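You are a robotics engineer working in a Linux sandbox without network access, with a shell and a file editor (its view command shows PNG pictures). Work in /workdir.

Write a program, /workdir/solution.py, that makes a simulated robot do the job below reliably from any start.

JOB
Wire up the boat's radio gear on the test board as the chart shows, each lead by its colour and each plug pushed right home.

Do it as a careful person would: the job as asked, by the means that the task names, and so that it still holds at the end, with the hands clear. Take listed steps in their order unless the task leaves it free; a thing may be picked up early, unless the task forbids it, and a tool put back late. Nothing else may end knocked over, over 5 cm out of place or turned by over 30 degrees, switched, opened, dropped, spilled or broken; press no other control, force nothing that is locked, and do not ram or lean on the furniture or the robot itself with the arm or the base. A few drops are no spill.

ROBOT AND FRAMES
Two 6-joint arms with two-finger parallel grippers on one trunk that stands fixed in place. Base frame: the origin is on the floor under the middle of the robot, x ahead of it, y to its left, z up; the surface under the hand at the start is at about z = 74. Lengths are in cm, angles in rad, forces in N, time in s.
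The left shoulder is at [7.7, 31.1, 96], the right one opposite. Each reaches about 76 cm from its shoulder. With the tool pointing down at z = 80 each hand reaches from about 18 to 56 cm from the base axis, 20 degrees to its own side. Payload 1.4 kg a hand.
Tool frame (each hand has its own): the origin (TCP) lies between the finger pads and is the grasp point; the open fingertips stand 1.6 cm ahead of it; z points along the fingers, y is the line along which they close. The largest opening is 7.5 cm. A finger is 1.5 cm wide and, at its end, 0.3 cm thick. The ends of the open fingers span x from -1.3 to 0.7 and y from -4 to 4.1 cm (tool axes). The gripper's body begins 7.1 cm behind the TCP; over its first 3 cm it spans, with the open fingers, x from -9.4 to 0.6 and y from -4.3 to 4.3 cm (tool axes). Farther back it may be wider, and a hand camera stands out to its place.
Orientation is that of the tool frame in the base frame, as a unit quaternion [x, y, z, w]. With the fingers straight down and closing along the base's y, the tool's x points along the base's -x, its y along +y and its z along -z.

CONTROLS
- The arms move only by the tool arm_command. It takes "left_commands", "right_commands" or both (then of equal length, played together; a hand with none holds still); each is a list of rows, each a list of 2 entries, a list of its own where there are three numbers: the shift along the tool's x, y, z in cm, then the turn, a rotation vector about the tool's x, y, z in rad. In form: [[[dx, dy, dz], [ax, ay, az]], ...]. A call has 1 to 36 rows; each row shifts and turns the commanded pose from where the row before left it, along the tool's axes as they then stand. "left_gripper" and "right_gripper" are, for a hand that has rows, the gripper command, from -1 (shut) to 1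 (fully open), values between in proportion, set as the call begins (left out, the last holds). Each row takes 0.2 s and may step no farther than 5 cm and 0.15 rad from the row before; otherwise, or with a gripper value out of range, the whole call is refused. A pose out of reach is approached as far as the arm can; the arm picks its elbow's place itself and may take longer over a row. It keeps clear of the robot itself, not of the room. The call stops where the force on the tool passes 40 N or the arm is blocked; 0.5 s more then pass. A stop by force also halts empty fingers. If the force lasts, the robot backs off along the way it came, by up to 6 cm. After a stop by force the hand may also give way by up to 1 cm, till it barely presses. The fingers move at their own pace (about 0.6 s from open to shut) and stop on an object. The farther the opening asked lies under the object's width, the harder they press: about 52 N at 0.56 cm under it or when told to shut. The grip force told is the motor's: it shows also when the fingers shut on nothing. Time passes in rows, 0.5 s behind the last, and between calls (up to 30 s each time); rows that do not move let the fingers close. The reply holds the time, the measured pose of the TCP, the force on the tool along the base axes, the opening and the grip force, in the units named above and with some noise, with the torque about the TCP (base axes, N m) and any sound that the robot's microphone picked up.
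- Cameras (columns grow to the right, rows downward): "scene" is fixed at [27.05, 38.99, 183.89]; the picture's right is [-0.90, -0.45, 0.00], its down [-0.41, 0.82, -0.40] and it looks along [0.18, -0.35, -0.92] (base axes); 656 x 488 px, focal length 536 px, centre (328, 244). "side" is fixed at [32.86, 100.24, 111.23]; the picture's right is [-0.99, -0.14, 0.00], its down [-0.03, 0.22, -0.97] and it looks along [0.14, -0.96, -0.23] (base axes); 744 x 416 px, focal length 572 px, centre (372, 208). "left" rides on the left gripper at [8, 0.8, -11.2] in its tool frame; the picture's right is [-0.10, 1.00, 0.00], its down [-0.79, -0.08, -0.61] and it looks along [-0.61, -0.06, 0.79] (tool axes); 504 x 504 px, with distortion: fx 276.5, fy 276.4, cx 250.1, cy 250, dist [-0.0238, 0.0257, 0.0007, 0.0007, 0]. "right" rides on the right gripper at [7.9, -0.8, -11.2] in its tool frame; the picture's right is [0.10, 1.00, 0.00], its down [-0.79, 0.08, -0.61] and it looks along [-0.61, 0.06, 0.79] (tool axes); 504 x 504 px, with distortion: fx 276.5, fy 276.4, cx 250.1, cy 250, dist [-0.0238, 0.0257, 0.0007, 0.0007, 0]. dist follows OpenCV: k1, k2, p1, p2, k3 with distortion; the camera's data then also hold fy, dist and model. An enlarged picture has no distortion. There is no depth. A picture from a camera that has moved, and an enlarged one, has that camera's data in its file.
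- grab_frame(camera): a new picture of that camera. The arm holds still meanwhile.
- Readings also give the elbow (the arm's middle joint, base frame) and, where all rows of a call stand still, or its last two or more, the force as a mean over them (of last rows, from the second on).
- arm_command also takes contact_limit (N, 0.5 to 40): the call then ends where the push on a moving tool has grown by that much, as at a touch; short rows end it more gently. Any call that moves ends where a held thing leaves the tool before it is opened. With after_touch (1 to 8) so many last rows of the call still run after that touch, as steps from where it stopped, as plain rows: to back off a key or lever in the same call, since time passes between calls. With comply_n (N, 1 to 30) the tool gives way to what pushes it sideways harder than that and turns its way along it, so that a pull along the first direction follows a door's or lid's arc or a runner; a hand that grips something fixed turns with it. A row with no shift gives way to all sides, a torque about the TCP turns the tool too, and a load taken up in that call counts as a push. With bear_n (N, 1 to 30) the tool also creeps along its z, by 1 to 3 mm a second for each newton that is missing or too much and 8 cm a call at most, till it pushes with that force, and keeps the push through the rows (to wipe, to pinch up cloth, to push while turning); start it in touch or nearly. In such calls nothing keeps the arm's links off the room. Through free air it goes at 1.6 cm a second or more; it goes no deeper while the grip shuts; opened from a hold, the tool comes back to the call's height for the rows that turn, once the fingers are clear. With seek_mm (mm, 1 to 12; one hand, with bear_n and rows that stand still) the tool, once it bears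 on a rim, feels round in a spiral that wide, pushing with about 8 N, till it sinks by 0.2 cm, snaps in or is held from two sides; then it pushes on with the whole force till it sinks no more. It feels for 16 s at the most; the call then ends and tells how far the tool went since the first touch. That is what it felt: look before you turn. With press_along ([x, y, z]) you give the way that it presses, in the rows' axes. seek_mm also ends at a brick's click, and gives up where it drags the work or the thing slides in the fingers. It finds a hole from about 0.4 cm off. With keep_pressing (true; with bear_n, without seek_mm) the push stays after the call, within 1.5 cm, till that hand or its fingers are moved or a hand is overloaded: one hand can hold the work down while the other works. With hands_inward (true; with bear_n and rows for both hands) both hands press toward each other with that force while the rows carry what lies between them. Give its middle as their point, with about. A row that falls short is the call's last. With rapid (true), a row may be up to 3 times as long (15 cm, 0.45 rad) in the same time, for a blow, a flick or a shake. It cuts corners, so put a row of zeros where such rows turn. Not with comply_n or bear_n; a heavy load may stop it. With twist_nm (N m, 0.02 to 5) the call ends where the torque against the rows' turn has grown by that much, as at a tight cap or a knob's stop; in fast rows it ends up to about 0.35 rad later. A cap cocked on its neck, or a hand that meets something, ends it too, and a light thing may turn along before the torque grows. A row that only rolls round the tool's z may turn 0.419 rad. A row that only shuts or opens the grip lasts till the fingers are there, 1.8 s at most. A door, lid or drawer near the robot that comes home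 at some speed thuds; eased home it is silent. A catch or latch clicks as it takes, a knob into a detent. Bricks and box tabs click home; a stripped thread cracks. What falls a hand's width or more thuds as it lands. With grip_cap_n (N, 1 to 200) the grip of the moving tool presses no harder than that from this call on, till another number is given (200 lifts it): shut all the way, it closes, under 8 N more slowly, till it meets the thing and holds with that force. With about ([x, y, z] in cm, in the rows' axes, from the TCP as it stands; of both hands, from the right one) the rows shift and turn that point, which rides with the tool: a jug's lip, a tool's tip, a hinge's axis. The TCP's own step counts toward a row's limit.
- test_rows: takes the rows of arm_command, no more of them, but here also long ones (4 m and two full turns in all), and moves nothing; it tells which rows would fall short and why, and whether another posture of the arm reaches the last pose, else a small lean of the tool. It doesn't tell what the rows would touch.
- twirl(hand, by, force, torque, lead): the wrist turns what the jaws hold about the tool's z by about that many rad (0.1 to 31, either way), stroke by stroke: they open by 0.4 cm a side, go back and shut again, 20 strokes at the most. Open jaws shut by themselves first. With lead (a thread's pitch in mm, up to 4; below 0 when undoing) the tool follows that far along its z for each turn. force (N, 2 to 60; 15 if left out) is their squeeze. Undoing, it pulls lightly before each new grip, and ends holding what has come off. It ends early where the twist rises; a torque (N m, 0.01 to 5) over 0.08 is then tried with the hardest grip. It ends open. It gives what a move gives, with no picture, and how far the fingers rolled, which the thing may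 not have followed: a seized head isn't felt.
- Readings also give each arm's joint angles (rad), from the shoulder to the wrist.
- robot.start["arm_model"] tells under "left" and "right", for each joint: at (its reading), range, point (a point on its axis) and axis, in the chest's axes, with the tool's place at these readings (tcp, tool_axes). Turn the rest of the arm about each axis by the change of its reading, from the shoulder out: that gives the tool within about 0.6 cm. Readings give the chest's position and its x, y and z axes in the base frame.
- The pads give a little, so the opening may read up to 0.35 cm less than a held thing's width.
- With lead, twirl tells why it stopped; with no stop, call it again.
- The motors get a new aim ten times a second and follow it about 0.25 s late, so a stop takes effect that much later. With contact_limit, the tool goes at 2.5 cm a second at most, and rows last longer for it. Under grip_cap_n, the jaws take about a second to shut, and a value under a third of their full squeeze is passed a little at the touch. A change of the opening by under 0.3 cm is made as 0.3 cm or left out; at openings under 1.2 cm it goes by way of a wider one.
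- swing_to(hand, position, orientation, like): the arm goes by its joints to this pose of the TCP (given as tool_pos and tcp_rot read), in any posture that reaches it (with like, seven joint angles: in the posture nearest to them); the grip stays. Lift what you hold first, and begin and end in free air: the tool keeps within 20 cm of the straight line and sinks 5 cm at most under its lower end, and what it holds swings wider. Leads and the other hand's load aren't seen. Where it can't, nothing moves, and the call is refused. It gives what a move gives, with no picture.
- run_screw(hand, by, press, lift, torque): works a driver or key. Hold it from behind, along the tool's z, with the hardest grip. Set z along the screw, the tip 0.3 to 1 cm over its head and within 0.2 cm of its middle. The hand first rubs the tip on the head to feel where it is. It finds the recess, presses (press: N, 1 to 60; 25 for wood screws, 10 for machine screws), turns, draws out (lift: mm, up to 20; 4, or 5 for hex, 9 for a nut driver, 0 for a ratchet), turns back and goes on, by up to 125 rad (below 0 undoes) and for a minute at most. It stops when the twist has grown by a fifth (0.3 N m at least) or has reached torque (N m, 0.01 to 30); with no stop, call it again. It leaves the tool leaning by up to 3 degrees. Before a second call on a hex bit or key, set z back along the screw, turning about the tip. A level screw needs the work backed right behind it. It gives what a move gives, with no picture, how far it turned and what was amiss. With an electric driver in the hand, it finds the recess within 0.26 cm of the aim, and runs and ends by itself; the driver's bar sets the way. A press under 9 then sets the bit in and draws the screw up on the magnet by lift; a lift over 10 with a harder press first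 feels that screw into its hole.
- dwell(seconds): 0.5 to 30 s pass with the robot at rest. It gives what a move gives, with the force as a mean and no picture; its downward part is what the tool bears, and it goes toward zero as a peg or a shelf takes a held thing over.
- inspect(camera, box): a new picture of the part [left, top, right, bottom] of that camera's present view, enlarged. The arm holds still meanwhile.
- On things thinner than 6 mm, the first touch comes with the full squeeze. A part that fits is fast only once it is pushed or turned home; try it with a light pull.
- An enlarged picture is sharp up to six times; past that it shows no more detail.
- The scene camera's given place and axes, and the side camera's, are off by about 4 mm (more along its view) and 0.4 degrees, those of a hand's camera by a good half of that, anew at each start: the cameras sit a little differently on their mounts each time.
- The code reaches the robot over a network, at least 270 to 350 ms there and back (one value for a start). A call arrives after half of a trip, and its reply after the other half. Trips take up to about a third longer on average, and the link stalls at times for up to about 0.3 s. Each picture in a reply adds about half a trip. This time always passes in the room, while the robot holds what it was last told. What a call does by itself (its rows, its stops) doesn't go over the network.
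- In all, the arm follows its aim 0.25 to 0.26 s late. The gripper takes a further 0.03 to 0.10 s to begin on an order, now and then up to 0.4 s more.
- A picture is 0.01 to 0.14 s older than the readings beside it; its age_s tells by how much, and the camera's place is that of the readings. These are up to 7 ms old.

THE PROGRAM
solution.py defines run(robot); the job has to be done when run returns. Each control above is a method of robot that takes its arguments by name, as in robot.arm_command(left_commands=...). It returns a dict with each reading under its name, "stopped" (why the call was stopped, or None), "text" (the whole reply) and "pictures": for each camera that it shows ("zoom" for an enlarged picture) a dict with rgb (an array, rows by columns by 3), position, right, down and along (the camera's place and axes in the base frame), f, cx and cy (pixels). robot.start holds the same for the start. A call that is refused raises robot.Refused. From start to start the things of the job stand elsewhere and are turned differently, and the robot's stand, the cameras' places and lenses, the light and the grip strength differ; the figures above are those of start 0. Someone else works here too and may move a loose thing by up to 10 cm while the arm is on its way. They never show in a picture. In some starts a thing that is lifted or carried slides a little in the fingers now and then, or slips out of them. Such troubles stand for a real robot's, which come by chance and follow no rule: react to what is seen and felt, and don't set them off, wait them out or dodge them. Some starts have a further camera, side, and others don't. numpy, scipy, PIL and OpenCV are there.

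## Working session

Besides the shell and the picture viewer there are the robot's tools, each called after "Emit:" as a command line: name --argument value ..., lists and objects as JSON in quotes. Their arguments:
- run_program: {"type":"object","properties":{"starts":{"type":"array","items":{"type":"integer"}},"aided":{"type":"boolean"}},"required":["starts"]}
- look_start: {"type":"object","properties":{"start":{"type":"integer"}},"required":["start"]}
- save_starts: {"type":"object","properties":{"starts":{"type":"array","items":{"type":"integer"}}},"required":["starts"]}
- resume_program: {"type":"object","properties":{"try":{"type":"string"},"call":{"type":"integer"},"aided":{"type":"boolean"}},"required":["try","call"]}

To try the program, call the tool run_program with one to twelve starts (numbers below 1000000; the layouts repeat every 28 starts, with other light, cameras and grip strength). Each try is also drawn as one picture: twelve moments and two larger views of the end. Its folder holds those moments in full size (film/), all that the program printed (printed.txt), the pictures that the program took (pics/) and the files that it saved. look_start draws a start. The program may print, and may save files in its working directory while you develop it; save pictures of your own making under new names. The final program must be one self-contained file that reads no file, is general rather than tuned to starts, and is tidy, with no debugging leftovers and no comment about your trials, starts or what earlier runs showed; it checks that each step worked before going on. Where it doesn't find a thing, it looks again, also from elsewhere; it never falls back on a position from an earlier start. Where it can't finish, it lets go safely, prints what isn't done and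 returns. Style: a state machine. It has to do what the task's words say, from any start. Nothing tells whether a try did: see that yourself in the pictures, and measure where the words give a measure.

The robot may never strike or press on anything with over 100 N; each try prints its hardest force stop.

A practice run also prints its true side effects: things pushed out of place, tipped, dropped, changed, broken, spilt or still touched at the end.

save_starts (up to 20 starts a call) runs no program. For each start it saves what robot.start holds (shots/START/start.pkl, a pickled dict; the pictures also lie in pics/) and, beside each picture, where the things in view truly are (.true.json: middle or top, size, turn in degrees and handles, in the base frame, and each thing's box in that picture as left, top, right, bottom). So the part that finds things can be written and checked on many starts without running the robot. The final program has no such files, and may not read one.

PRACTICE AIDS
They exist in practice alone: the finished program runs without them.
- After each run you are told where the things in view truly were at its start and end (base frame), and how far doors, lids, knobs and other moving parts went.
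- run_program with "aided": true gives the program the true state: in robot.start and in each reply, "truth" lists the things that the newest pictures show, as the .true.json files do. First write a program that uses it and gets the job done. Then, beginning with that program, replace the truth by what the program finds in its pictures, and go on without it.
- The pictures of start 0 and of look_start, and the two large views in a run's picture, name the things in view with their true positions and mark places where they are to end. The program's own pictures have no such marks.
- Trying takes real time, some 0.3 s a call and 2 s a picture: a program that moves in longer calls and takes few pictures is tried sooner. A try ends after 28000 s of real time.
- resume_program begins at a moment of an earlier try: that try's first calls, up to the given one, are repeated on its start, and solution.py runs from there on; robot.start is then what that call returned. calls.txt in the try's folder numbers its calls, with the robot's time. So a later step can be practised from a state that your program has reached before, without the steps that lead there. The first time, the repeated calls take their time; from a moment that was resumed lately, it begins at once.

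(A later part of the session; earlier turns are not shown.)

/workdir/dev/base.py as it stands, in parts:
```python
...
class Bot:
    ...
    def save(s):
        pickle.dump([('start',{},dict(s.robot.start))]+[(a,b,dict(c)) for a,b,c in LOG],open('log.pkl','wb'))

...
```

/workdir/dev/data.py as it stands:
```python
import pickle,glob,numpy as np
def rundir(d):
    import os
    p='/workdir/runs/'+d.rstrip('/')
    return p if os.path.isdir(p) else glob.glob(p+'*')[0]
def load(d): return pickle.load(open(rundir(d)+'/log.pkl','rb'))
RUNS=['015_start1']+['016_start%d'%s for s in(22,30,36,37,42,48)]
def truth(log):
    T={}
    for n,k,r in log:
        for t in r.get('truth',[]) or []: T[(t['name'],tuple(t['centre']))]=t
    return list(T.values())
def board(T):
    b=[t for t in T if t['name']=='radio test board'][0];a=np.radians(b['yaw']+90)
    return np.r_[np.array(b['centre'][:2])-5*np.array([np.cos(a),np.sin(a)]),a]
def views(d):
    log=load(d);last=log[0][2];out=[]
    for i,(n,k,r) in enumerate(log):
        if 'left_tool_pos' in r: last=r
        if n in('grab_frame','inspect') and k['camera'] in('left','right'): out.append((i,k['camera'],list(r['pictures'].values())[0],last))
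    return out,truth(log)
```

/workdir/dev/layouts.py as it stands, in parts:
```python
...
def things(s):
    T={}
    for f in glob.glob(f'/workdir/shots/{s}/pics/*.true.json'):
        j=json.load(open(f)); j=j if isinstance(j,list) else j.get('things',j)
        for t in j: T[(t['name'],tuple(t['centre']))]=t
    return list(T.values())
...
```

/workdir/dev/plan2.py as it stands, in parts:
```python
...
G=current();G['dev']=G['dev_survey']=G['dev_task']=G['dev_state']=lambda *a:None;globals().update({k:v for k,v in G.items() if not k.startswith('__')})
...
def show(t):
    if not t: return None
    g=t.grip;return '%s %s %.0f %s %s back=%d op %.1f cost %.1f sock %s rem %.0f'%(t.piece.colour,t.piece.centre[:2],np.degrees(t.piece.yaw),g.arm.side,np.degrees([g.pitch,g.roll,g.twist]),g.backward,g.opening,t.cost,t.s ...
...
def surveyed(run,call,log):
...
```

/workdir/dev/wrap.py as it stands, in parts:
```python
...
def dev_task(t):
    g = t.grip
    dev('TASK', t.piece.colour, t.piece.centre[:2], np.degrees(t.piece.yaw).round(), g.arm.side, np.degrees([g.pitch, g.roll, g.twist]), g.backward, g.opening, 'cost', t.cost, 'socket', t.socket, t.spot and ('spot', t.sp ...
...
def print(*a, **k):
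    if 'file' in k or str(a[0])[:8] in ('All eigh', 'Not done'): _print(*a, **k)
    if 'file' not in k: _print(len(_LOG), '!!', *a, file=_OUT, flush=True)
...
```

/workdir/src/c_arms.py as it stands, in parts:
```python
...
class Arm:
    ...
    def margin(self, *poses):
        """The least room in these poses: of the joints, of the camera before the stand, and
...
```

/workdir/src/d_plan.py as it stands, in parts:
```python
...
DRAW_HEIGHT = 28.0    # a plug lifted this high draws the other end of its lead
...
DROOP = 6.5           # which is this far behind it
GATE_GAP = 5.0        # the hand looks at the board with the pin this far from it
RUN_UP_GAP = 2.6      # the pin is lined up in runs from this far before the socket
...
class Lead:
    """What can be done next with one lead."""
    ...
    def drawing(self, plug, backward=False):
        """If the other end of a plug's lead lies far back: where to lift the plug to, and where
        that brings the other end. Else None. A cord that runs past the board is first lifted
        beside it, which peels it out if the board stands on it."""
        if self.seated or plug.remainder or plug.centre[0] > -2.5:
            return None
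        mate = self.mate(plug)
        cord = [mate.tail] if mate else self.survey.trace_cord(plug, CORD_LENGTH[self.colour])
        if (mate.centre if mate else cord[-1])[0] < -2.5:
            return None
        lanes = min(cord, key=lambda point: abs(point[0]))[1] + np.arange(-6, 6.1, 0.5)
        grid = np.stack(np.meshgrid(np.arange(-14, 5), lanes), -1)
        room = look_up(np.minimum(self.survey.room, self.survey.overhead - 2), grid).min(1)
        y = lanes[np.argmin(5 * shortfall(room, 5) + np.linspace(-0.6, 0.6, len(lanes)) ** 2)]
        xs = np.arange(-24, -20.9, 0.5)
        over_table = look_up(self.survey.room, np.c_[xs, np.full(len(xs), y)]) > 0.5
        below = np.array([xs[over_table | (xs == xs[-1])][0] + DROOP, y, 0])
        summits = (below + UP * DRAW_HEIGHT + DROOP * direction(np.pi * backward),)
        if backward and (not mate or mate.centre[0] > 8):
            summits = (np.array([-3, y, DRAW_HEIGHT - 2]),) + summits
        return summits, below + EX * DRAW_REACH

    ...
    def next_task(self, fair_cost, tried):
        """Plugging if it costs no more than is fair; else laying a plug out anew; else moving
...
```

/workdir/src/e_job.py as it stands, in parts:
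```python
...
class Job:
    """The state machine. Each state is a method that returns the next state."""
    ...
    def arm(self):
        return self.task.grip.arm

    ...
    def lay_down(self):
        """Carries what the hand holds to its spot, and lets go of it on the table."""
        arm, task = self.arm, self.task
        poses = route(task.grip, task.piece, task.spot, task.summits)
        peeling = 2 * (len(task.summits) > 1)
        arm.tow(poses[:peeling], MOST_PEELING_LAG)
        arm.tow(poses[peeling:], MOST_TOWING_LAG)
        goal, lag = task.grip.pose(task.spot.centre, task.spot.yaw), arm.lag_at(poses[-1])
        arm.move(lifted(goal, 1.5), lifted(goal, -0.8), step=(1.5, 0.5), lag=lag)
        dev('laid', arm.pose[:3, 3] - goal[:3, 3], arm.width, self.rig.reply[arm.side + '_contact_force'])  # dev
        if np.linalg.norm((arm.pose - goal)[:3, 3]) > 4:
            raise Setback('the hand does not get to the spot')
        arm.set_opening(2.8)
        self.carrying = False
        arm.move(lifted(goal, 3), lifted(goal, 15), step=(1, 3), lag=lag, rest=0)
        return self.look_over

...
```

```bash
cd /workdir && sed -n 330,612p src/b_vision.py
```

```text
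def without_thin_parts(region, radius):
    return distance_to(distance_to(region) < -radius) < radius


def find_wall(view, board):
    """The y, in the base frame, at which the table ends on the right."""
    ys = board[1, 3] - np.arange(36, 62, CELL)
    points = np.stack(np.broadcast_arrays(np.arange(32, 60.0)[:, None], ys, TABLE_HEIGHT), -1)
    pixels = view.project(apply(inverse(board), points))
    shown = sample(view.unhidden(), pixels, cv2.BORDER_CONSTANT) > 0.99
    shades = ndimage.uniform_filter1d(sample(view.shades, pixels) * [0.5, 1, 1], 3, axis=1)
    steps = np.ma.array(shades[:, 4:] - shades[:, :-4],
                        mask=np.dstack([~(shown[:, 4:] & shown[:, :-4])] * 3))
    sizes = np.linalg.norm(np.ma.median(steps, 0).filled(0), axis=1) * (steps.count(0)[:, 0] > 7)
    dev('wall', ys[2 + sizes.argmax()], sizes.max(), np.sort(sizes[abs(np.arange(len(sizes)) - sizes.argmax()) > 6])[-1])  # dev
    return ys[2 + sizes.argmax()] if sizes.max() > 0.05 else ys[-1]


class Survey:
    """What lies on the table, in the board's frame, from views fitted to the board."""

    def __init__(self, views, seated, board, wall):
        self.views = views
        self.from_wall = apply(board, map_points(0))[..., 1] - wall
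        self.seated = {socket: colour for socket, colour in seated.items()
                       if self.shows_seated(colour, socket)}
        points = map_points(0.3)
        sharpness = np.zeros(points.shape[:2])
        shades = np.zeros(points.shape, np.float32)
        self.cords = {colour: np.zeros(points.shape[:2], bool) for colour in CHART}
        for view in views:
            pixels = view.project(points)
            shown = sample(view.unhidden(), pixels, cv2.BORDER_CONSTANT) > 0.99
            shown &= cast(view.eye, points - view.eye)[1] > 1
            better = shown & (view.scale_at(points) > sharpness)
            sharpness[better] = view.scale_at(points)[better]
            shades[better] = sample(view.shades, pixels)[better]
            for colour, cord in self.cords.items():
                cord[better] = (sample(view.lead_mask(colour), pixels) > 0.3)[better]
        self.seen = sharpness > 0
        self.chart_obstacles(cv2.GaussianBlur(shades, (0, 0), 1))
        for cord in self.cords.values():
            cord &= self.room > 0
        self.clutter = {colour: distance_to(np.any([self.cords[other] for other in CHART
                                                    if other != colour], 0))
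                        for colour in CHART}      # the distance from the other leads
        self.loops = {colour: distance_to(np.any([self.cords[other] & (other != colour)
                                                  for other in {colour, *self.seated.values()}], 0))
                      for colour in CHART}        # and from those of them that hang in sockets
        self.plugs = [plug for colour in CHART for plug in self.loose_plugs(colour)]
        self.overhead = distance_to(self.raised_parts())

    def shows_seated(self, colour, socket):
        """False if the views that have this socket in them show no plug in it."""
        body = seated_plug(colour, socket).centre + np.outer(np.linspace(-1.3, 0.7, 9), EX)
        shown = []
        for view in self.views:
            pixels = view.project(body + np.outer([-0.4, 0, 0.4], EY)[:, None])
            if sample(view.unhidden(), pixels, cv2.BORDER_CONSTANT).min() > 0.99:
                shown.append(sample(view.lead_mask(colour), pixels).mean(1).max())
        dev('seated?', colour, socket, np.array(shown))  # dev
        return max(shown, default=1) > 0.3

    def chart_obstacles(self, shades):
        """Finds the free table, and the distance from low things, tall things and walls."""
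        plain = ((np.linalg.norm(shades[..., 1:], axis=-1) < 0.14) & (shades[..., 0] > -0.7)
                 & (self.from_wall > 0))
        bulky = without_thin_parts(self.seen & ~plain, 1.5)
        parts, _ = ndimage.label(bulky)
        bulky &= (np.bincount(parts.ravel()) * CELL ** 2 > 25)[parts]
        parts, _ = ndimage.label(without_thin_parts(self.seen & ~bulky & (self.from_wall > 0), 1.2))
        table = parts == np.bincount(parts[parts > 0], minlength=2).argmax()
        self.room = -distance_to(table)
        columns = np.flatnonzero(table.any(0))
        x, y = MAP_POINTS[table.argmax(0)[columns], columns].T
        self.edge = best_fit(lambda line: robust(np.polyval(line, y) - x), [0, np.median(x)])
        bulky &= (self.inland(MAP_POINTS) > 1) & (self.from_wall > 0)
        low = ndimage.binary_fill_holes(without_thin_parts(
            bulky & (shades[..., 1] > 0.3) & (shades[..., 2] > -0.3 * shades[..., 1]), 0.6))
        tall = without_thin_parts(bulky & (distance_to(low) > 1), 1)
        self.obstacles = [(3.0, distance_to(low) - 0.3), (10.5, distance_to(tall) - 0.7),
                          (50.0, self.from_wall)]

    def inland(self, points):
        """How far points lie from the table's front edge."""
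        return points[..., 0] - np.polyval(self.edge, points[..., 1])

    def loose_plugs(self, colour):
        """The plugs of a lead that lie on the table, each from the view that shows it best."""
        places = map_points(BODY_RADIUS)[(self.room > -0.8) & (self.obstacles[0][1] > 0)
                                         & (MAP_POINTS[..., 0] < 10)]
        found = []
        for view in self.views:
            taken = [view.project(np.array([-2, y, SOCKET_HEIGHT])) for y in self.seated]
            for plug in find_plugs(view, colour, places):
                scale, pixel = view.scale_at(plug.centre), view.project(plug.centre)
                if (cast(view.eye, plug.centre - view.eye)[1] > 1
                        and all(np.linalg.norm(pixel - other) > 1.8 * scale for other in taken)):
                    found.append((plug.score + 0.2 * np.log(scale), plug))
        plugs = []
        for _, plug in sorted(found, key=lambda entry: -entry[0]):
            if all(np.linalg.norm(plug.centre - other.centre) > 2.8 for other in plugs):
                plugs.append(plug)
        return plugs[:sum(y not in self.seated for y in CHART[colour])]

    def raised_parts(self):
        """The cells over which a seated plug stands, or its cord before it reaches the table."""
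        region = np.zeros(self.room.shape, bool)
        for socket, colour in self.seated.items():
            plug = seated_plug(colour, socket)
            points = np.vstack([plug.centre + np.outer(np.arange(-4, 2), EX),
                                self.trace_cord(plug, 10)])
            region[cells_of(points)] = True
        return region

    def trace_cord(self, plug, length):
        """Points a cm apart along a plug's cord, as far as it can be followed."""
        masks = [cv2.dilate(view.lead_mask(plug.colour) * view.unhidden(), np.ones((3, 3)))
                 for view in self.views]
        turns = np.linspace(-0.45, 0.45, 9)
        paths, yaws, gains = plug.tail[None, None], np.array([plug.yaw + np.pi]), np.zeros((1, 1))
        for step in range(1, int(length)):
            parents = np.repeat(np.arange(len(paths)), len(turns))
            bends = np.tile(turns, len(paths))
            yaws = yaws[parents] + bends
            points = paths[parents, -1] + np.stack([np.cos(yaws), np.sin(yaws), 0 * yaws], 1)
            points[:, 2] = np.interp(step, (2, 12), (plug.centre[2], CORD_RADIUS))
            shown = np.max([sample(mask, view.project(points[None]), cv2.BORDER_CONSTANT)[0]
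                            for mask, view in zip(masks, self.views)], 0)
            shown *= (look_up(self.room, points) > -0.3) | (step < 6)
            retraced = (np.linalg.norm(paths[parents, :-3] - points[:, None], axis=2) < 0.8).any(1)
            totals = gains[parents, -1] + shown * ~retraced - 0.35 - 0.8 * bends ** 2
            order = np.argsort(-totals)
            cells = np.round(np.c_[points[order, :2] / 0.3, yaws[order] / 0.2])
            kept = order[np.sort(np.unique(cells, axis=0, return_index=True)[1])[:300]]
            paths = np.concatenate([paths[parents[kept]], points[kept, None]], 1)
            gains, yaws = np.c_[gains[parents[kept]], totals[kept]], yaws[kept]
        best, end = np.unravel_index(gains.argmax(), gains.shape)
        return paths[best, :end + 1]

    def clearance(self, centres, radii):
        """The least room between these spheres and anything that stands on the table."""
        boxes = np.vstack([BOARD_BOXES, BOARD_FITTINGS]
                          + [[-4, y - 0.6, 0, 0, y + 0.6, 4.3] for y in self.seated])
        beyond = np.maximum(boxes[:, :3] - centres[:, None], centres[:, None] - boxes[:, 3:])
        room = (np.linalg.norm(beyond.clip(0), axis=-1) + beyond.max(-1).clip(None, 0)).min(1)
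        for height, distance in self.obstacles:
            room = np.minimum(room, np.maximum(look_up(distance, centres), centres[:, 2] - height))
        return (room - radii).min()


# ---------------------------------------------------------------------------- close-ups
def find_edges(view, values, pixels, normals, reach):
    """Where `values` falls along the normals, within `reach` pixels, and whether it does."""
    steps = np.arange(-reach - 4, reach + 4.1, 0.5)
    lines = pixels[:, None] + steps[:, None] * normals[:, None]
    offsets, falls = locate_steps(sample(values, lines), 6)
    near = np.round(offsets[:, None] + len(steps) // 2 + np.arange(-5, 6)).astype(int)
    slopes = np.linalg.norm(np.gradient(sample(view.rgb, lines), axis=1), axis=2)
    slopes = np.take_along_axis(slopes, near, 1)
    weights = np.clip(slopes - 0.5 * slopes.max(1, keepdims=True), 1e-9, None)
    edges = pixels + ((weights * steps[near]).sum(1) / weights.sum(1))[:, None] * normals
    inside = ((edges > 3) & (edges < np.array(values.shape[::-1]) - 4)).all(1)
    return edges, inside & (falls > 0.15)


def plug_frame(state):
    """From the body's centre, yaw and rise; x runs toward the pin."""
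    return frame(state[:3]) @ turned(UP * state[3]) @ turned(-EY * state[4])


def plug_outline(view, state):
    """Points of a plug's outline as the view sees it, their pixels and outward normals."""
    pose = plug_frame(state)
    eye = apply(inverse(pose), view.eye)
    away, facing = np.hypot(*eye[1:]), np.arctan2(eye[2], eye[1])

    def around(x, radius, angle):
        x, radius, angle = np.broadcast_arrays(x, radius, facing + angle)
        return np.stack([x, radius * np.cos(angle), radius * np.sin(angle)], -1)

    curves, half = [], BODY_LENGTH / 2
    for x, radius in ((np.linspace(half - 0.1, 0.15 - half, 14), np.full(14, BODY_RADIUS)),
                      (np.linspace(-half - 0.15, -half - 0.8, 4), np.linspace(0.397, 0.295, 4))):
        taper = (radius[-1] - radius[0]) / (x[-1] - x[0])
        limb = np.arccos(np.clip((radius[0] + taper * (eye[0] - x[0])) / away, -1, 1))
        curves += [(around(x, radius, angle), around(x, radius + 0.02, angle))
                   for angle in (limb, -limb)]
    limb = np.arccos(min(1, BODY_RADIUS / away))
    for x, radius in ((half, BODY_RADIUS), (0.05 - half, BODY_RADIUS - 0.015)):
        arc = (limb, 2 * np.pi - limb) if (eye[0] - x) * x > 0 else (-limb, limb)
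        angles = np.linspace(*arc, 22)[1:-1]
        curves.append((around(x, radius, angles), around(x * 1.02, radius, angles)))
    outline = []
    for points, beyond in curves:
        pixels = view.project(apply(pose, points))
        normals = unit(np.gradient(pixels, axis=0))[:, ::-1] * [1, -1]
        outward = ((view.project(apply(pose, beyond)) - pixels) * normals).sum(1)
        outline.append((points, pixels, normals * np.sign(outward)[:, None]))
    return [np.vstack(part) for part in zip(*outline)]


def fit_plug(view, colour, guess, spread, start=None, held=False):
    """A plug's state (see plug_frame) from its outline, and the share of it that fits."""
    own = np.array(LEAD_SHADES[colour], np.float32)
    values = (np.clip(view.shades[..., 1:] @ own / (own @ own), 0.05, 1.3)
              * np.clip(view.shades[..., 0] + 2.3, 0, 1))
    state = np.array(guess if start is None else start, float)
    scale = view.scale_at(state[:3])

    def errors(state):
        return ((view.project(apply(plug_frame(state), points)) - edges) * normals).sum(1)

    def residuals(state):
        return np.r_[robust(errors(state) / tolerance)[found] * tolerance / (0.04 * scale),
                     (state - guess) / spread]

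    for reach in (0.3, 0.2, 0.12, 0.07, 0.04):
        points, pixels, normals = plug_outline(view, state)
        edges, found = find_edges(view, values, pixels, normals, max(3, round(reach * scale)))
        visible = (abs(points[:, 1]) < 0.45) | (points[:, 0] < -1.15) | (not held)
        found &= visible
        tolerance = max(1.2, reach * scale / 3)
        state = best_fit(residuals, state, spread)
    return state, (found & (abs(errors(state)) < max(1.2, 0.035 * scale))).sum() / visible.sum()


def search_ring(view, guess, span):
    """Where, within `span` of the guess, the board's face looks most like a socket's ring."""
    offsets = np.arange(-span - 0.85, span + 0.86, 0.05)
    grid = np.stack(np.broadcast_arrays(0, offsets, offsets[:, None]), -1)
    face = sample(np.log(view.rgb.min(-1) + 8), view.project(guess + grid))
    radii = np.hypot(*np.mgrid[-17:18, -17:18]) * 0.05
    scores = cv2.matchTemplate(face, ((radii > 0.3) & (radii < RING_RADIUS)).astype(np.float32),
                               cv2.TM_CCOEFF_NORMED)
    row, column = np.unravel_index(scores.argmax(), scores.shape)
    return guess + grid[row + 17, column + 17]


def fit_ring(view, guess):
    """The centre of the pale ring round a socket, and the share of its rim that fits."""
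    angles = np.linspace(0, 2 * np.pi, 72, endpoint=False)
    rim = RING_RADIUS * np.stack([0 * angles, np.cos(angles), np.sin(angles)], 1)
    values, scale = np.log(view.rgb.min(-1) + 8), view.scale_at(guess)
    centre = np.array(guess, float)

    def errors(centre):
        return ((view.project(centre + rim) - edges) * normals).sum(1)

    def residuals(centre):
        return np.r_[robust(errors(centre) / tolerance)[found] * tolerance / (0.03 * scale),
                     (centre - guess) / [0.12, 0.4, 0.4]]

    for reach in (0.25, 0.15, 0.1, 0.06, 0.04):
        pixels = view.project(centre + rim)
        normals = unit(pixels - view.project(centre))
        edges, found = find_edges(view, values, pixels, normals, max(3, round(reach * scale)))
        tolerance = max(0.7, reach * scale / 4)
        centre = best_fit(residuals, centre, 0.3)
    return centre, (found & (abs(errors(centre)) < max(1, 0.02 * scale))).mean()


def camera_shift(view):
    """How far the camera sits from its given place on the hand, told by where the open
    fingers' ends show against the table; None if they do not show clearly."""
    offsets = np.arange(-0.9, 0.9, 0.02)
    grid = np.stack(np.broadcast_arrays(0, offsets, offsets[:, None]), -1)
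    heels = FINGER_HEEL + np.outer([1, -1], EY) * (view.opening / 2 + 0.15)
    shown = []
    for heel in heels:
        level = sample(view.shades[..., 0], view.project(apply(view.tool, heel + grid)))
        dark, light = np.percentile(level, [4, 75])
        parts, _ = ndimage.label(level < (dark + light) / 2)
        finger = parts == np.bincount(parts[0][parts[0] > 0], minlength=2).argmax()
        end = np.count_nonzero(finger.sum(1) > 4)
        if light - dark < 0.8 or not 12 < end < len(offsets) - 5 or finger[end - 8].sum() > 30:
            return None
        shown.append(heel + [0, offsets[finger[end - 8]].mean(), offsets[end]])
    pixels = view.project(apply(view.tool, shown))
    return best_fit(lambda shift: np.r_[
        (view.project(apply(view.tool, heels - shift)) - pixels).ravel(), shift / 0.3], np.zeros(3))
```

```bash
cd /workdir && ls runs | tail -8 && cat dev/maps.py dev/tows.py dev/sum.sh && for r in runs/034*25*; do grep -E 'tow|TASK|!!|laid' $r/dev.txt | cut -c1-200 | head -60; done
```

```text
033_start15
033_start16
033_start7
033_start9
034_start16
034_start21
034_start25
034_start4
import sys,glob,numpy as np
from PIL import Image,ImageDraw
sys.path.insert(0,'/workdir/dev');from data import rundir;d=rundir(sys.argv[1]);F=sorted(glob.glob(d+'/map*.png'))
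if len(sys.argv)>2: F=[F[int(i)] for i in sys.argv[2:]]
I=[]
for f in F:
    im=Image.open(f).crop((20,40,520,250));ImageDraw.Draw(im).text((2,2),f[-6:-4],fill=(255,255,0));I.append(np.array(im))
c=min(3,len(I))
while len(I)%c: I.append(I[0]*0)
Image.fromarray(np.vstack([np.hstack(I[i:i+c]) for i in range(0,len(I),c)])).save('/workdir/v/m.png')
import sys,re
for run in sys.argv[1:]:
    print('\n##',run,end='')
    for l in open(f'/workdir/runs/{run}/dev.txt'):
        w=l.split()
        if len(w)<2: continue
        if w[1]=='TASK': print('\n',w[0],w[2],end=': ')
        if w[1]=='tow':
            n=[float(x) for x in re.findall(r'-?\d+\.?\d*',l)][1:]
            print('%.1f'%n[0]+('@%d,%d,%d F%d,%d,%d'%tuple(n[1:]) if n[0]>2.0 and len(n)>3 else ''),end=' ')
        if w[1] in('!!','STOPPED'): print('|',' '.join(w[1:8]),end=' ')
#!/bin/bash
# sum.sh RUN [pattern] : compact log
grep -E "${2:- (TASK|!!|push|board|END) }" /workdir/runs/$1/dev.txt | sed -E "s/ skews.*//; s/\('spot', array\(/spot /; s/ None//g; s/ False$//; s/  +/ /g; s/\[ /[/g; s/; the commanded.*//; s/arm_command stopped: //" | cut -c1-${W:-150}
5 TASK green [-6.6 24.2] -180.00 left [20.  0.  0.] True 3.20 cost 4.38 socket None ('spot', array([-10.2,   3.4]), -108) [[-3.0, 30.0, 26.0], [-24.0, 30.0, 28.0]] None
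15 tow 3.67 [-8. 26.  5.] [4.0, -4.7, -11.9]
16 tow 4.31 [-9. 28. 10.] [1.3, -4.2, -9.2]
17 tow 4.75 [-8. 29. 15.] [0.0, -1.1, -9.3]
18 tow 6.02 [-7. 29. 20.] [0.3, -1.5, -9.5]
19 tow 7.04 [-7. 29. 21.] [1.8, -2.6, -12.5]
19 !! lay_down: the lead is caught
20 TASK green [-5.85 29.  ] 180.00 left [20.  0.  0.] True 3.20 cost 0 socket None ('spot', array([-6.86, 23.64]), -179) () None
21 tow 5.56 [-4. 30. 20.] [-3.3, -0.5, -2.3]
21 !! lay_down: the lead is caught
22 TASK green [-3.55 29.63] 180.00 left [20.  0.  0.] True 3.20 cost 0 socket None ('spot', array([-3.55, 29.63]), 180) () None
23 tow 1.86 [-3. 30. 16.] [-2.8, -0.3, -0.5]
24 tow 2.40 [-2. 30. 12.] [-3.1, -0.3, 0.5]
25 tow 3.74 [-1. 30. 12.] [-0.5, 0.3, 0.2]
25 !! lay_down: the lead is caught
26 TASK green [-0.5  30.19] -179.00 left [20.  0.  0.] True 3.20 cost 0 socket None ('spot', array([-6.86, 23.64]), -179) () None
27 tow 1.20 [-1. 30. 10.] [1.3, 0.4, 0.7]
28 tow 1.79 [-6. 26.  7.] [3.0, -0.3, -0.7]
29 tow 1.97 [-8. 24.  6.] [2.5, -0.1, -1.3]
30 laid [ 1.51 -0.19  0.98] 1.09 [0.2, 0.4, 2.0]
37 TASK red [-16. -33.] 168.00 right [20.  0.  0.] True 3.20 cost 4.53 socket None ('spot', array([-11.6, -27.4]), -72) [[-3.0, -36.0, 26.0], [-21.0, -36.0, 28.0]] None
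49 tow 0.99 [-18. -35.   8.] [-0.5, 1.5, -1.5]
50 tow 1.18 [-16. -36.  12.] [0.5, 0.7, -1.8]
51 tow 1.29 [-12. -36.  17.] [-0.3, 0.6, -1.3]
52 tow 0.75 [ -8. -36.  22.] [-2.4, 0.0, -1.5]
53 tow 0.53 [ -4. -36.  27.] [-3.3, 0.5, -1.6]
54 tow 1.29 [ -8. -36.  28.] [2.8, -0.3, 0.3]
55 tow 1.20 [-14. -36.  29.] [2.0, 0.3, 1.2]
56 tow 0.96 [-21. -36.  30.] [1.9, 0.4, 1.4]
57 tow 0.58 [-22. -35.  27.] [1.3, -0.1, 1.5]
58 tow 0.83 [-21. -34.  24.] [-0.5, -1.1, 1.3]
59 tow 0.82 [-21. -33.  22.] [0.0, -0.2, 1.9]
60 tow 0.95 [-20. -33.  19.] [-0.1, 0.3, 0.4]
61 tow 0.97 [-19. -32.  16.] [0.1, -0.1, 1.3]
62 tow 1.13 [-18. -30.  13.] [-1.6, 0.2, 0.4]
63 tow 1.25 [-16. -29.  10.] [-2.7, -0.3, -0.9]
64 tow 1.31 [-13. -28.   8.] [-2.1, -0.5, 0.4]
65 laid [ 1.68  0.2  -0.01] 1.09 [-0.1, -0.5, 0.6]
72 !! Not done: blue (2 not home), yellow (2 not home), green (2 not home), red (2 not home)
```

```bash
cd /workdir && cat dev/wrap.py dev/draw.py
```

```text
# ======================= dev only =======================
import pickle as _pk, time as _tm, traceback as _tb
np.set_printoptions(precision=2, suppress=True, linewidth=220)
_LOG = []; _OUT = open('dev.txt', 'w'); _T0 = _tm.time(); _NS = [0]
class _P(_pk.Pickler):
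    def persistent_id(s, o): return o.__name__ if isinstance(o, type) and globals().get(o.__name__) is o and o.__module__ == __name__ else None
    def reducer_override(s, o):
        if type(o).__module__ == __name__ and not isinstance(o, type): return object.__new__, (type(o),), o.__dict__
        return NotImplemented
class U(_pk.Unpickler):
    def persistent_load(s, n): return globals()[n]
def dev(*a):
    print(len(_LOG), *[('%.2f' % x if isinstance(x, (float, np.floating)) else x) for x in a], file=_OUT, flush=True)
def dev_state(job, state):
    dev('==', state.__name__, 'real %.0f' % (_tm.time() - _T0), 't', job.rig.reply.get('time_s'))
    if state.__name__ in ('look_over', 'choose', 'line_up'):
        r = job.rig.robot; job.rig.robot = None; sv = job.survey
        if state.__name__ == 'look_over' and sv: job.survey = True
        if state.__name__ == 'look_over' or DEV_FULL: _P(open('state%d.pkl' % len(_LOG), 'wb')).dump((job, state.__name__))
        job.rig.robot = r; job.survey = sv
def dev_survey(job):
    from PIL import Image
    Image.fromarray(draw_survey(job.survey)).save('map%02d.png' % _NS[0]); _NS[0] += 1
    b = job.rig.board
    dev('board', b[:2, 3], np.degrees(rotation_of(b)[2]), 'skews', *[np.r_[a.skew[:3, 3], np.degrees(rotation_of(a.skew))] for a in job.rig.arms])
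    dev('plugs', *['%s(%.1f,%.1f,%.0f|%.2f)' % (p.colour[0], *p.centre[:2], np.degrees(p.yaw), p.score) for p in job.survey.plugs], 'seated', list(job.seated))
def dev_task(t):
    g = t.grip
    dev('TASK', t.piece.colour, t.piece.centre[:2], np.degrees(t.piece.yaw).round(), g.arm.side, np.degrees([g.pitch, g.roll, g.twist]), g.backward, g.opening, 'cost', t.cost, 'socket', t.socket, t.spot and ('spot', t.spot.centre[:2], round(np.degrees(t.spot.yaw))), t.summits and np.round(t.summits).tolist(), t.piece.remainder or None)
def dev_peek(job):
    if not DEV_PEEK: return
    for c in ('scene', 'side'):
        if c in job.rig.robot.start['pictures']:
            r = job.rig.robot.grab_frame(camera=c)
            dev('peek', *['%s%s%.0f' % (t['name'][0], apply(inverse(job.rig.board), t['centre']), t['yaw'] + 90) for t in r.get('truth', []) if t['name'] == job.task.piece.colour + ' plug'])
class _Robot:
    def __init__(s, r): s.r = r; s.start = r.start; s.Refused = r.Refused
    def __getattr__(s, n):
        def f(**k):
            try: r = getattr(s.r, n)(**k)
            except s.Refused as e: dev('REFUSED', n, e); raise
            _LOG.append((n, k, dict(r)))
            if r.get('stopped'): dev('STOPPED', n, r['stopped'])
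            if r.get('heard'): dev('heard', r['heard'])
            return r
        return f
_print = print
def print(*a, **k):
    if 'file' in k or str(a[0])[:8] in ('All eigh', 'Not done'): _print(*a, **k)
    if 'file' not in k: _print(len(_LOG), '!!', *a, file=_OUT, flush=True)
MOST_ROUNDS = min(MOST_ROUNDS, 20)
def run(robot):
    r = _Robot(robot)
    try:
        if DEV_RESUME:
            job, st = U(open(DEV_RESUME, 'rb')).load(); job.rig.robot = r
            for k, v in vars(Job.__new__(Job)).items(): job.__dict__.setdefault(k, v)
            job.run(getattr(job, st))
        else: Job(r).run()
    except Exception: dev(_tb.format_exc()); _print(_tb.format_exc()[-600:])
    dev('END real %.0f' % (_tm.time() - _T0))
    _pk.dump([('start', {}, dict(robot.start))] + _LOG, open('log.pkl', 'wb'))
def draw_survey(sv,k=1):
    pts=map_points(.3);im=np.zeros(pts.shape,np.float32);best=np.zeros(pts.shape[:2])
    for v in sv.views:
        px=v.project(pts);ok=(sample(v.unhidden(),px,cv2.BORDER_CONSTANT)>.99)&(v.scale_at(pts)>best);best[ok]=v.scale_at(pts)[ok];im[ok]=sample(v.rgb,px)[ok]
    im=im.astype('u1')
    for m,c in[(sv.room>0,(255,255,255))]+[(d<0,c) for (h,d),c in zip(sv.obstacles,[(0,255,255),(255,0,255),(255,128,0)])]:
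        cv2.drawContours(im,cv2.findContours(m.astype('u1'),cv2.RETR_LIST,cv2.CHAIN_APPROX_NONE)[0],-1,c,1)
    im=cv2.resize(im,None,fx=k,fy=k)
    def P(p): return tuple(int(a) for a in (((np.asarray(p)[:2]-MAP_ORIGIN)/CELL+.5)*k)[::-1])
    for p in sv.plugs: cv2.circle(im,P(p.centre),9*k,(0,0,0),1);cv2.line(im,P(p.centre+2*direction(p.yaw)),P(p.centre+5*direction(p.yaw)),(0,0,0),1)
    return np.ascontiguousarray(im[::-1,::-1])
```

```bash
cd /workdir && cat dev/layouts.py && python dev/layouts.py | cut -c1-220; python dev/tows.py 034_start16 034_start21 034_start4; python - <<'E'
from PIL import Image
import glob
ims=[]
for r in ('034_start25','034_start16'):
    F=sorted(glob.glob(f'runs/{r}/map*.png'))
    for f in F[:2]:
        im=Image.open(f); ims.append(im.crop((20,0,270,250)).resize((500,500),Image.LANCZOS))
W=Image.new('RGB',(1000,1000))
for i,im in enumerate(ims): W.paste(im,((i%2)*500,(i//2)*500))
W.save('v/t.png')
E
```

```text
import json,glob,numpy as np
def things(s):
    T={}
    for f in glob.glob(f'/workdir/shots/{s}/pics/*.true.json'):
        j=json.load(open(f)); j=j if isinstance(j,list) else j.get('things',j)
        for t in j: T[(t['name'],tuple(t['centre']))]=t
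    return list(T.values())
if __name__=='__main__':
  np.set_printoptions(precision=1,suppress=True,linewidth=220)
  for s in range(28):
    T=things(s)
    b=[t for t in T if t['name']=='radio test board']
    if not b: print(s,'no board');continue
    b=b[0];a=np.radians(b['yaw']+90)
    M=np.array([[np.cos(a),np.sin(a)],[-np.sin(a),np.cos(a)]]);o=np.array(b['centre'][:2])-5*M[0]
    out=f'{s:2d} o={o} yaw={b["yaw"]+90:3.0f} '
    for c in('blue','yellow','green','red'):
        P=sorted([(M@(np.array(t['centre'][:2])-o)).tolist()+[(t['yaw']+90-np.degrees(a)+180)%360-180] for t in T if t['name']==c+' plug'],key=lambda p:-p[1] if c in('blue','yellow') else p[0])
        out+=c[0]+':'+''.join('(%.1f,%.0f,%.0f)'%tuple(p) for p in P)+' '
    for t in T:
        if t['name'] in('scrap tray',) or 'boat' in t['name'] or 'hull' in t['name']: out+=f' {t["name"][:5]}{M@(np.array(t["centre"][:2])-o)}'
    print(out)
 0 o=[50.9 -3. ] yaw=  7 b:(-3.3,21,82)(-8.2,-15,-98) y:(-9.0,24,77)(-17.9,-16,-103) g:(-10.3,30,168)(25.4,22,-13) r:(-16.9,-27,161)(17.4,-38,-19)  scrap[-7.  45.2]
1 no board
 2 o=[ 48.1 -15.9] yaw=  2 b:(-21.2,14,115)(-10.8,-19,-99) y:(-11.8,21,107)(-18.8,-16,-55) g:(-6.4,33,171)(29.8,28,-9) r:(-13.1,-38,-172)(22.6,-33,8)  scrap[-13.1  42.4]
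3 no board
 4 o=[ 47.4 -10.3] yaw=  1 b:(-9.2,19,87)(-11.1,-17,-93) y:(-15.3,15,88)(-16.9,-26,-92) g:(-11.4,30,178)(25.2,29,-2) r:(-12.0,-25,177)(24.0,-27,-3)  scrap[-13.2  41.5]
 5 o=[50.4 -4.6] yaw= -3 b:(-14.7,13,93)(-13.0,-24,-87) y:(-6.6,24,90)(-6.7,-17,-90) g:(-18.7,27,-176)(17.9,30,4) r:(-9.9,-30,-171)(25.7,-24,9)  scrap[-19.   39.7]
 6 o=[ 52.2 -15. ] yaw=  9 b:(-7.0,13,81)(-12.7,-24,-99) y:(-6.6,22,73)(-18.7,-17,-107) g:(-5.6,29,176)(30.8,27,-4) r:(-22.7,-33,-178)  scrap[-7.1 42.6]
7 no board
 8 o=[47. -6.] yaw=-10 b:(-20.9,16,102)(-5.7,-17,-69) y:(-19.4,23,109)(-11.2,-17,-72) g:(-14.0,24,-167)(21.6,32,13) r:(-6.2,-33,-168)(29.2,-26,12)  scrap[-20.6  39.1]
9 no board
10 o=[48.6 -5.7] yaw= -7 b:(-13.2,9,103)(-5.1,-27,-77) y:(-18.4,13,93)(-16.6,-28,-87) g:(-22.8,30,-180)(13.8,30,0) r:(-15.0,-36,-172)(20.7,-31,8)  scrap[-20.1  39.5] launc[-8.4 55.1]
11 o=[45.8 -5.9] yaw= -3 b:(-9.0,25,96)(-5.2,-12,-84) y:(-17.6,16,90)(-17.2,-25,-90) g:(-18.1,31,-178)(18.5,32,2) r:(-13.3,-35,-168)(22.1,-28,12)  scrap[-14.5  41.2]
12 o=[45.5 -7.4] yaw= -8 b:(-10.1,19,97)(-5.9,-17,-83) y:(-15.8,21,96)(-11.8,-20,-84) g:(-13.3,30,178)(23.3,29,-2) r:(-8.5,-32,-180)(27.6,-32,0)  scrap[-18.   41.3]
13 no board
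14 no board
15 o=[48.5  2.4] yaw= -6 b:(-14.0,12,106)(-3.9,-23,-74) y:(-20.4,15,93)(-18.0,-26,-87) g:(-21.8,33,-177)(14.8,35,3) r:(-12.1,-32,179)(24.0,-33,-1)  scrap[-19.5  41.8]
16 o=[48.5 -1.1] yaw= -6 b:(-7.8,19,93)(-5.7,-18,-87) y:(-11.6,17,89)(-12.3,-24,-91) g:(-10.5,26,-173)(25.8,30,7) r:(-8.0,-31,-167)(27.0,-22,14)  scrap[-14.4  40.8]
17 o=[46.9 -3.7] yaw= -4 b:(-5.6,13,88)(-6.6,-23,-92) y:(-14.7,13,90)(-14.5,-29,-90) g:(-14.9,29,175)(21.6,26,-5) r:(-5.9,-30,172)(29.9,-35,-8)  scrap[-16.1  38.6]
18 o=[48.5 -1.3] yaw= -2 b:(-11.9,17,96)(-8.3,-20,-84) y:(-11.4,24,101)(-3.3,-16,-79) g:(-20.2,27,-172)(16.1,33,8) r:(-15.4,-36,-173)(20.4,-31,7)  scrap[-16.5  41.8]
19 o=[49.4 -4.1] yaw=  0 b:(-6.2,21,89)(-6.7,-16,-91) y:(-14.5,16,87)(-16.7,-25,-93) g:(-6.6,32,179) r:(-6.1,-31,177)  scrap[-10.9  40.1]
20 o=[ 49.9 -14.8] yaw=  7 b:(-3.5,25,83)(-8.0,-11,-97) y:(-13.0,21,95)(-9.7,-20,-85) g:(-10.7,29,178)(25.8,28,-2) r:(-10.9,-35,-177)(25.2,-33,3)  scrap[-6.4 41.9]
21 o=[45.2 -7.1] yaw= -7 b:(-11.3,21,101)(-4.4,-15,-79) y:(-17.7,18,95)(-14.1,-23,-85) g:(-19.5,31,-174)(16.9,35,6) r:(-5.8,-29,-167)(29.4,-21,13)  scrap[-16.9  41.3]
22 no board
23 o=[ 47.9 -15. ] yaw=  4 b:(-3.8,16,84)(-7.9,-20,-96) y:(-8.8,16,82)(-14.8,-25,-98) g:(-9.4,32,174)(27.0,28,-6) r:(-15.2,-30,-178)(21.0,-29,2)  scrap[-6.5 41.6]
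24 no board
25 o=[49.4  0.8] yaw= -1 b:(-14.4,6,103)(-6.2,-30,-77) y:(-14.9,26,90)(-14.9,-15,-90) g:(-6.6,24,-179)(30.0,25,1) r:(-15.7,-33,173)(20.2,-38,-7)  scrap[-16.6  39.9]
26 o=[ 46.  -11.5] yaw= -1 b:(-4.4,16,89)(-5.2,-21,-91) y:(-12.8,23,83)(-17.7,-18,-97) g:(-4.1,35,174) r:(-16.0,-31,173)(19.9,-36,-7)  scrap[-13.2  42.3]
27 o=[48.8 -5. ] yaw= -6 b:(-14.5,10,109)(-3.9,-26,-73) y:(-12.5,20,88)(-13.6,-21,-92) g:(-19.7,25,-171)(16.4,30,9) r:(-14.7,-30,-178)(21.5,-28,2)  scrap[-19.5  39.2]

## 034_start16
 5 green: 2.3@-11,29,8 F4,-2,-7 3.4@-11,30,12 F4,-3,-10 4.7@-9,30,16 F2,-1,-9 6.1@-7,30,20 F1,-2,-10 6.9@-6,30,21 F0,-1,-12 2.9@-10,30,25 F4,-2,-6 1.9 1.0 0.6 0.9 0.8 0.8 1.2 1.1 0.7 0.3 
 38 red: 1.6 1.9 1.0 1.4 1.2 1.3 1.2 0.4 0.7 0.6 0.6 0.7 1.2 0.9 0.3 | !! Not done: blue (2 not home), 
## 034_start21
 5 green: 1.0 0.8 0.8 0.8 0.7 0.6 0.4 0.6 0.6 0.7 
 33 red: 1.8 0.7 1.1 0.7 1.3 1.2 0.2 0.8 0.6 0.7 1.3 1.2 0.6 0.4 | !! Not done: blue (2 not home), 
## 034_start4
 5 green: 1.0 1.2 1.2 1.4 1.1 1.1 1.2 1.2 0.5 0.7 0.7 0.7 0.7 0.8 1.1 0.8 0.3 0.3 0.4 
 42 red: 1.8 1.9 1.2 1.7 1.5 1.3 1.4 1.3 0.3 0.6 0.9 0.7 0.6 0.9 1.4 1.1 | !! Not done: blue (2 not home), 
```

View /workdir/v/t.png

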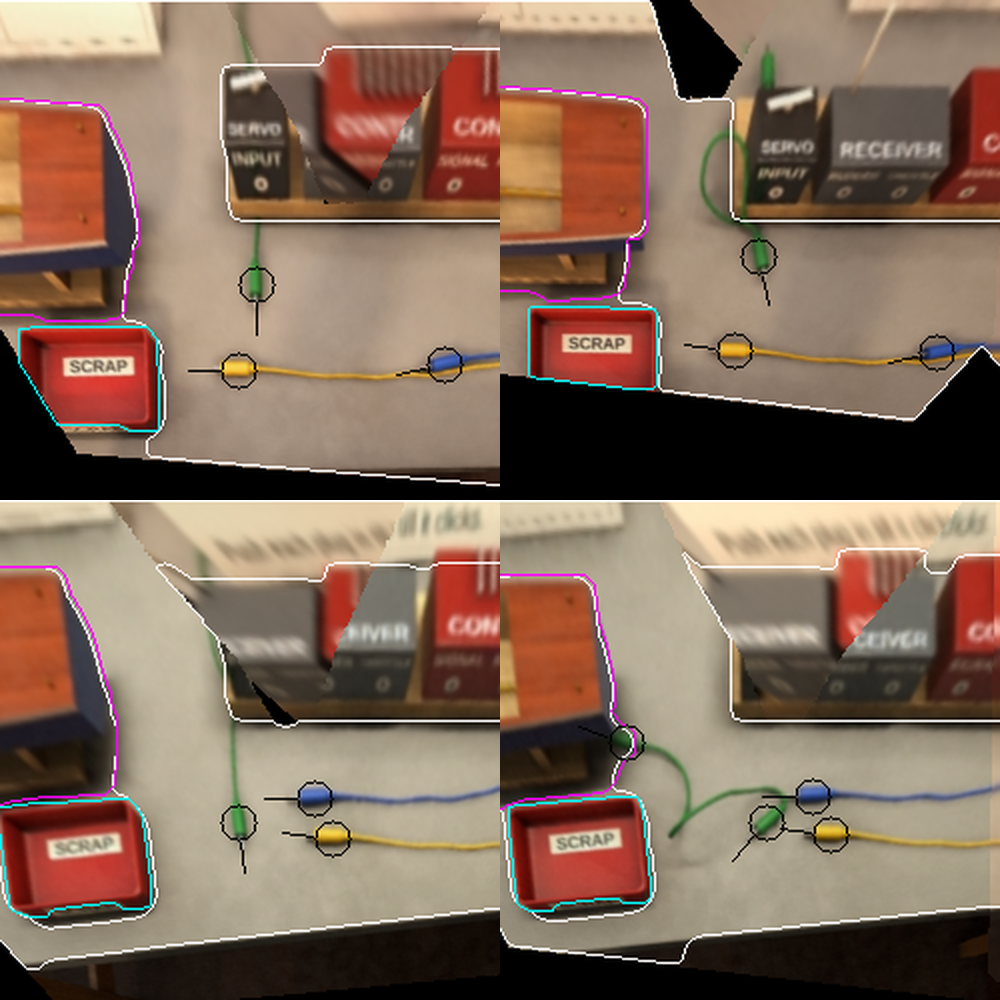

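```bash
cd /workdir && python - <<'E'
import re
p='src/d_plan.py';s=open(p).read()
s=s.replace("summits = (np.array([-3, y, DRAW_HEIGHT - 2]),) + summits","summits = tuple(np.array([x, y, z]) for x, z in PEEL_PATH) + summits")
s=s.replace("GATE_GAP = 5.0 ","PEEL_PATH = [(3, 12), (12, 16), (12, 25)]     # x and z, along the board's end\nGATE_GAP = 5.0 ")
open(p,'w').write(s)
p='src/e_job.py';s=open(p).read()
s=s.replace("peeling = 2 * (len(task.summits) > 1)","peeling = len(task.summits) * (len(task.summits) > 1)")
open(p,'w').write(s)
E
cat > /tmp/peel.py <<'E'
def _choose(self):
    self.rounds += 1
    if self.rounds > 2: return None
    self.task = Lead(self.survey, self.rig, ('green', 'red')[self.rounds - 1]).next_task(4, [])
    if not self.task: return self.choose
    dev_task(self.task)
    return self.take
Job.choose = _choose
E
cat dev/plan2.py; python - <<'E'
import sys
sys.path.insert(0,'/workdir')
E
EXTRA=/tmp/peel.py ./build.sh; python dev/plan2.py 034_start25 0 2>&1 | tail -8
```

```text
"""python dev/plan2.py RUN [call...] : look_over + choose with the CURRENT code on the recorded pictures of RUN"""
import sys,time,types,glob,re,pickle,os;sys.path.insert(0,'/workdir/dev')
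from replay import *
from data import *
G=current();G['dev']=G['dev_survey']=G['dev_task']=G['dev_state']=lambda *a:None;globals().update({k:v for k,v in G.items() if not k.startswith('__')})
class U(pickle.Unpickler):
    def persistent_load(s,n): return G[n]
def show(t):
    if not t: return None
    g=t.grip;return '%s %s %.0f %s %s back=%d op %.1f cost %.1f sock %s rem %.0f'%(t.piece.colour,t.piece.centre[:2],np.degrees(t.piece.yaw),g.arm.side,np.degrees([g.pitch,g.roll,g.twist]),g.backward,g.opening,t.cost,t.socket,t.piece.remainder)+(' spot %s %.0f summit %s'%(t.spot.centre[:2],np.degrees(t.spot.yaw),np.round(t.summits).tolist()) if t.spot else '')
P=lambda p:tuple(int(a) for a in (539-(p[1]-MAP_ORIGIN[1])/CELL,279-(p[0]-MAP_ORIGIN[0])/CELL))
def surveyed(run,call,log):
    job,st=U(open(f'{rundir(run)}/state{call}.pkl','rb')).load();n=[call]
    class R:
        Refused=KeyError
        def __getattr__(s,name):
            def f(**k):
                n[0]+=1;assert log[n[0]][0]==name,(n[0],name,log[n[0]][0]);return log[n[0]][2]
            return f
    job.rig.walls=[];job.rig.wall=-np.inf;job.tried=[];job.rig.robot=R();job.look_over();return job
if __name__=='__main__':
    run=sys.argv[1];log=load(run);calls=[int(c) for c in sys.argv[2:]] or sorted(int(re.findall(r'(\d+).pkl',f)[0]) for f in glob.glob(rundir(run)+'/state*.pkl'))
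    ims=[]
    for c in calls:
        try: job=surveyed(run,c,log)
        except (AssertionError,Setback) as e: print(c,'skip',e);continue
        t0=time.time();job.choose();t=job.task;print(c,show(t),'%.1fs'%(time.time()-t0),'wall %.1f'%job.rig.wall)
        im=draw_survey(job.survey)
        if t: cv2.circle(im,P(t.piece.centre),4,(255,255,255),-1)
        if t and t.spot: cv2.arrowedLine(im,P(t.spot.tail),P(t.spot.centre+2.5*direction(t.spot.yaw)),(255,255,255),2,tipLength=.3)
        for q in (t.summits if t else ()): cv2.circle(im,P(q),5,(255,0,255),-1)
        im=np.ascontiguousarray(im[40:260,20:520]);cv2.putText(im,str(c),(3,14),0,.5,(255,255,0));ims.append(im)
    k=min(3,len(ims))
    while len(ims)%k: ims.append(ims[0]*0)
    from PIL import Image
    Image.fromarray(np.vstack([np.hstack(ims[i:i+k]) for i in range(0,len(ims),k)])).save('/workdir/v/t.png')
0 yellow [-15.4 -14.8] -90 right [10.  0. 12.] back=0 op 3.2 cost 4.1 sock None rem 0 spot [-10.2 -38.6] -84 summit [] 0.9s wall -47.2
```

```bash
cd /workdir && cat > dev/plan3.py <<'E'
"""python dev/plan3.py COLOUR[,COLOUR] RUN[:call]... : next task of given leads"""
import sys;sys.path.insert(0,'/workdir/dev')
from plan2 import *
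from plan2 import G
for a in sys.argv[2:]:
    run,c=(a.split(':')+[0])[:2];job=surveyed(run,int(c),load(run))
    for col in sys.argv[1].split(','):
        t=G['Lead'](job.survey,job.rig,col).next_task(4,[]);print(a,show(t))
        if t and t.spot: print('    margins',np.array([t.grip.arm.margin(p) for p in G['route'](t.grip,t.piece,t.spot,t.summits)]))
E
python dev/plan3.py green,red 034_start25 034_start16 034_start21 034_start4 2>&1 | cut -c1-260
```

```text
034_start25 green [-6.6 24.2] -180 left [20.  0.  0.] back=1 op 3.2 cost 4.4 sock None rem 0 spot [-10.2   3.4] -108 summit [[3.0, 30.0, 12.0], [12.0, 30.0, 16.0], [12.0, 30.0, 25.0], [-24.0, 30.0, 28.0]]
    margins [0.75 0.75 0.45 0.27 0.36 0.44 0.49 0.53 0.54 0.3  0.1 ]
034_start25 red [-16.  -33.4] 174 right [20.  0.  0.] back=1 op 3.2 cost 4.4 sock None rem 0 spot [-11.6 -27.4] -72 summit [[3.0, -36.0, 12.0], [12.0, -36.0, 16.0], [12.0, -36.0, 25.0], [-23.0, -36.0, 28.0]]
    margins [0.76 0.73 0.42 0.23 0.35 0.42 0.49 0.47 0.45 0.46 0.19]
034_start16 green [-10.4  26. ] -174 left [20.  0.  0.] back=1 op 3.2 cost 4.5 sock None rem 0 spot [-10.2  23. ] 72 summit [[3.0, 31.0, 12.0], [12.0, 31.0, 16.0], [12.0, 31.0, 25.0], [-22.0, 31.0, 28.0]]
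    margins [0.78 0.67 0.34 0.11 0.45 0.5  0.55 0.59 0.62 0.38 0.11]
034_start16 red [ -7.8 -30.6] -168 right [20.  0.  0.] back=1 op 3.2 cost 4.7 sock None rem 0 spot [ -7.4 -21.8] -60 summit [[3.0, -29.0, 12.0], [12.0, -29.0, 16.0], [12.0, -29.0, 25.0], [-21.0, -29.0, 28.0]]
    margins [0.83 0.86 0.6  0.46 0.36 0.48 0.59 0.68 0.73 0.66 0.29]
034_start21 green [-19.8  31.2] -174 left [10.  0.  0.] back=1 op 3.2 cost 4.5 sock None rem 0 spot [-18.6  30. ] 72 summit []
    margins [0.78 0.78 0.79 0.79 0.79 0.78 0.59 0.27]
034_start21 red [ -6.  -29.4] -168 right [20.  0.  0.] back=1 op 3.2 cost 4.6 sock None rem 0 spot [-11.6  -2.2] 120 summit [[3.0, -31.0, 12.0], [12.0, -31.0, 16.0], [12.0, -31.0, 25.0], [-21.0, -31.0, 28.0]]
    margins [0.75 0.71 0.71 0.58 0.27 0.34 0.39 0.47 0.47 0.26 0.1 ]
034_start4 green [-11.6  30.6] -180 left [20.  0.  0.] back=1 op 3.2 cost 4.6 sock None rem 0 spot [-13.   24.4] 48 summit [[3.0, 33.0, 12.0], [12.0, 33.0, 16.0], [12.0, 33.0, 25.0], [-24.0, 33.0, 28.0]]
    margins [0.82 0.78 0.5  0.34 0.41 0.55 0.65 0.73 0.76 0.55 0.14]
034_start4 red [-11.8 -25.6] -180 right [20.  0.  0.] back=1 op 3.2 cost 4.5 sock None rem 0 spot [ -8.8 -23.2] -84 summit [[3.0, -32.0, 12.0], [12.0, -32.0, 16.0], [12.0, -32.0, 25.0], [-22.0, -32.0, 28.0]]
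    margins [0.86 0.75 0.47 0.3  0.38 0.43 0.48 0.55 0.56 0.37 0.17]
```

```bash
cd /workdir && python - <<'E'
import json,glob,sys
sys.path.insert(0,'dev')
from layouts import things
import numpy as np
for s in (16,25,4):
    for t in things(s):
        if 'plug' not in t['name']: print(s,t['name'],t.get('centre'),t.get('size'),t.get('yaw'))
E
python - <<'E'
from PIL import Image
import glob
a=Image.open('/workdir/shots/16/pics/000_scene.png');b=Image.open('/workdir/shots/25/pics/000_scene.png')
W=Image.new('RGB',(a.width+b.width,max(a.height,b.height)));W.paste(a,(0,0));W.paste(b,(a.width,0));W.save('/workdir/v/t.png')
E
```

```text
16 green lead [59.1, 26.1, 74.2] None None
16 blue lead [41.8, 0.1, 74.2] None None
16 yellow lead [36.2, -3.3, 74.2] None None
16 red lead [55.2, -28.1, 74.2] None None
16 radio test board [53.5, -1.6, 80.4] [53.0, 10.1, 12.5] -96.0
16 scrap tray [38.5, 41.0, 75.4] [12.0, 9.0, 2.8] -90.0
25 green lead [61.5, 25.1, 74.3] None None
25 blue lead [38.9, -11.1, 74.2] None None
25 yellow lead [34.5, 6.7, 74.2] None None
25 red lead [51.1, -34.9, 74.2] None None
25 radio test board [54.4, 0.7, 80.4] [53.0, 10.1, 12.5] -91.0
25 scrap tray [33.5, 41.0, 75.4] [12.0, 9.0, 2.8] -90.0
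4 green lead [53.8, 19.8, 74.2] None None
4 blue lead [37.2, -9.4, 74.2] None None
4 yellow lead [31.3, -16.0, 74.2] None None
4 red lead [53.8, -36.6, 74.2] None None
4 radio test board [52.4, -10.2, 80.3] [53.0, 10.1, 12.5] -89.0
4 scrap tray [33.5, 31.0, 75.4] [12.0, 9.0, 2.8] -90.0
4 wiring chart [69.7, -4.7, 87.3] [42.0, 19.3, 26.5] -89.0
```

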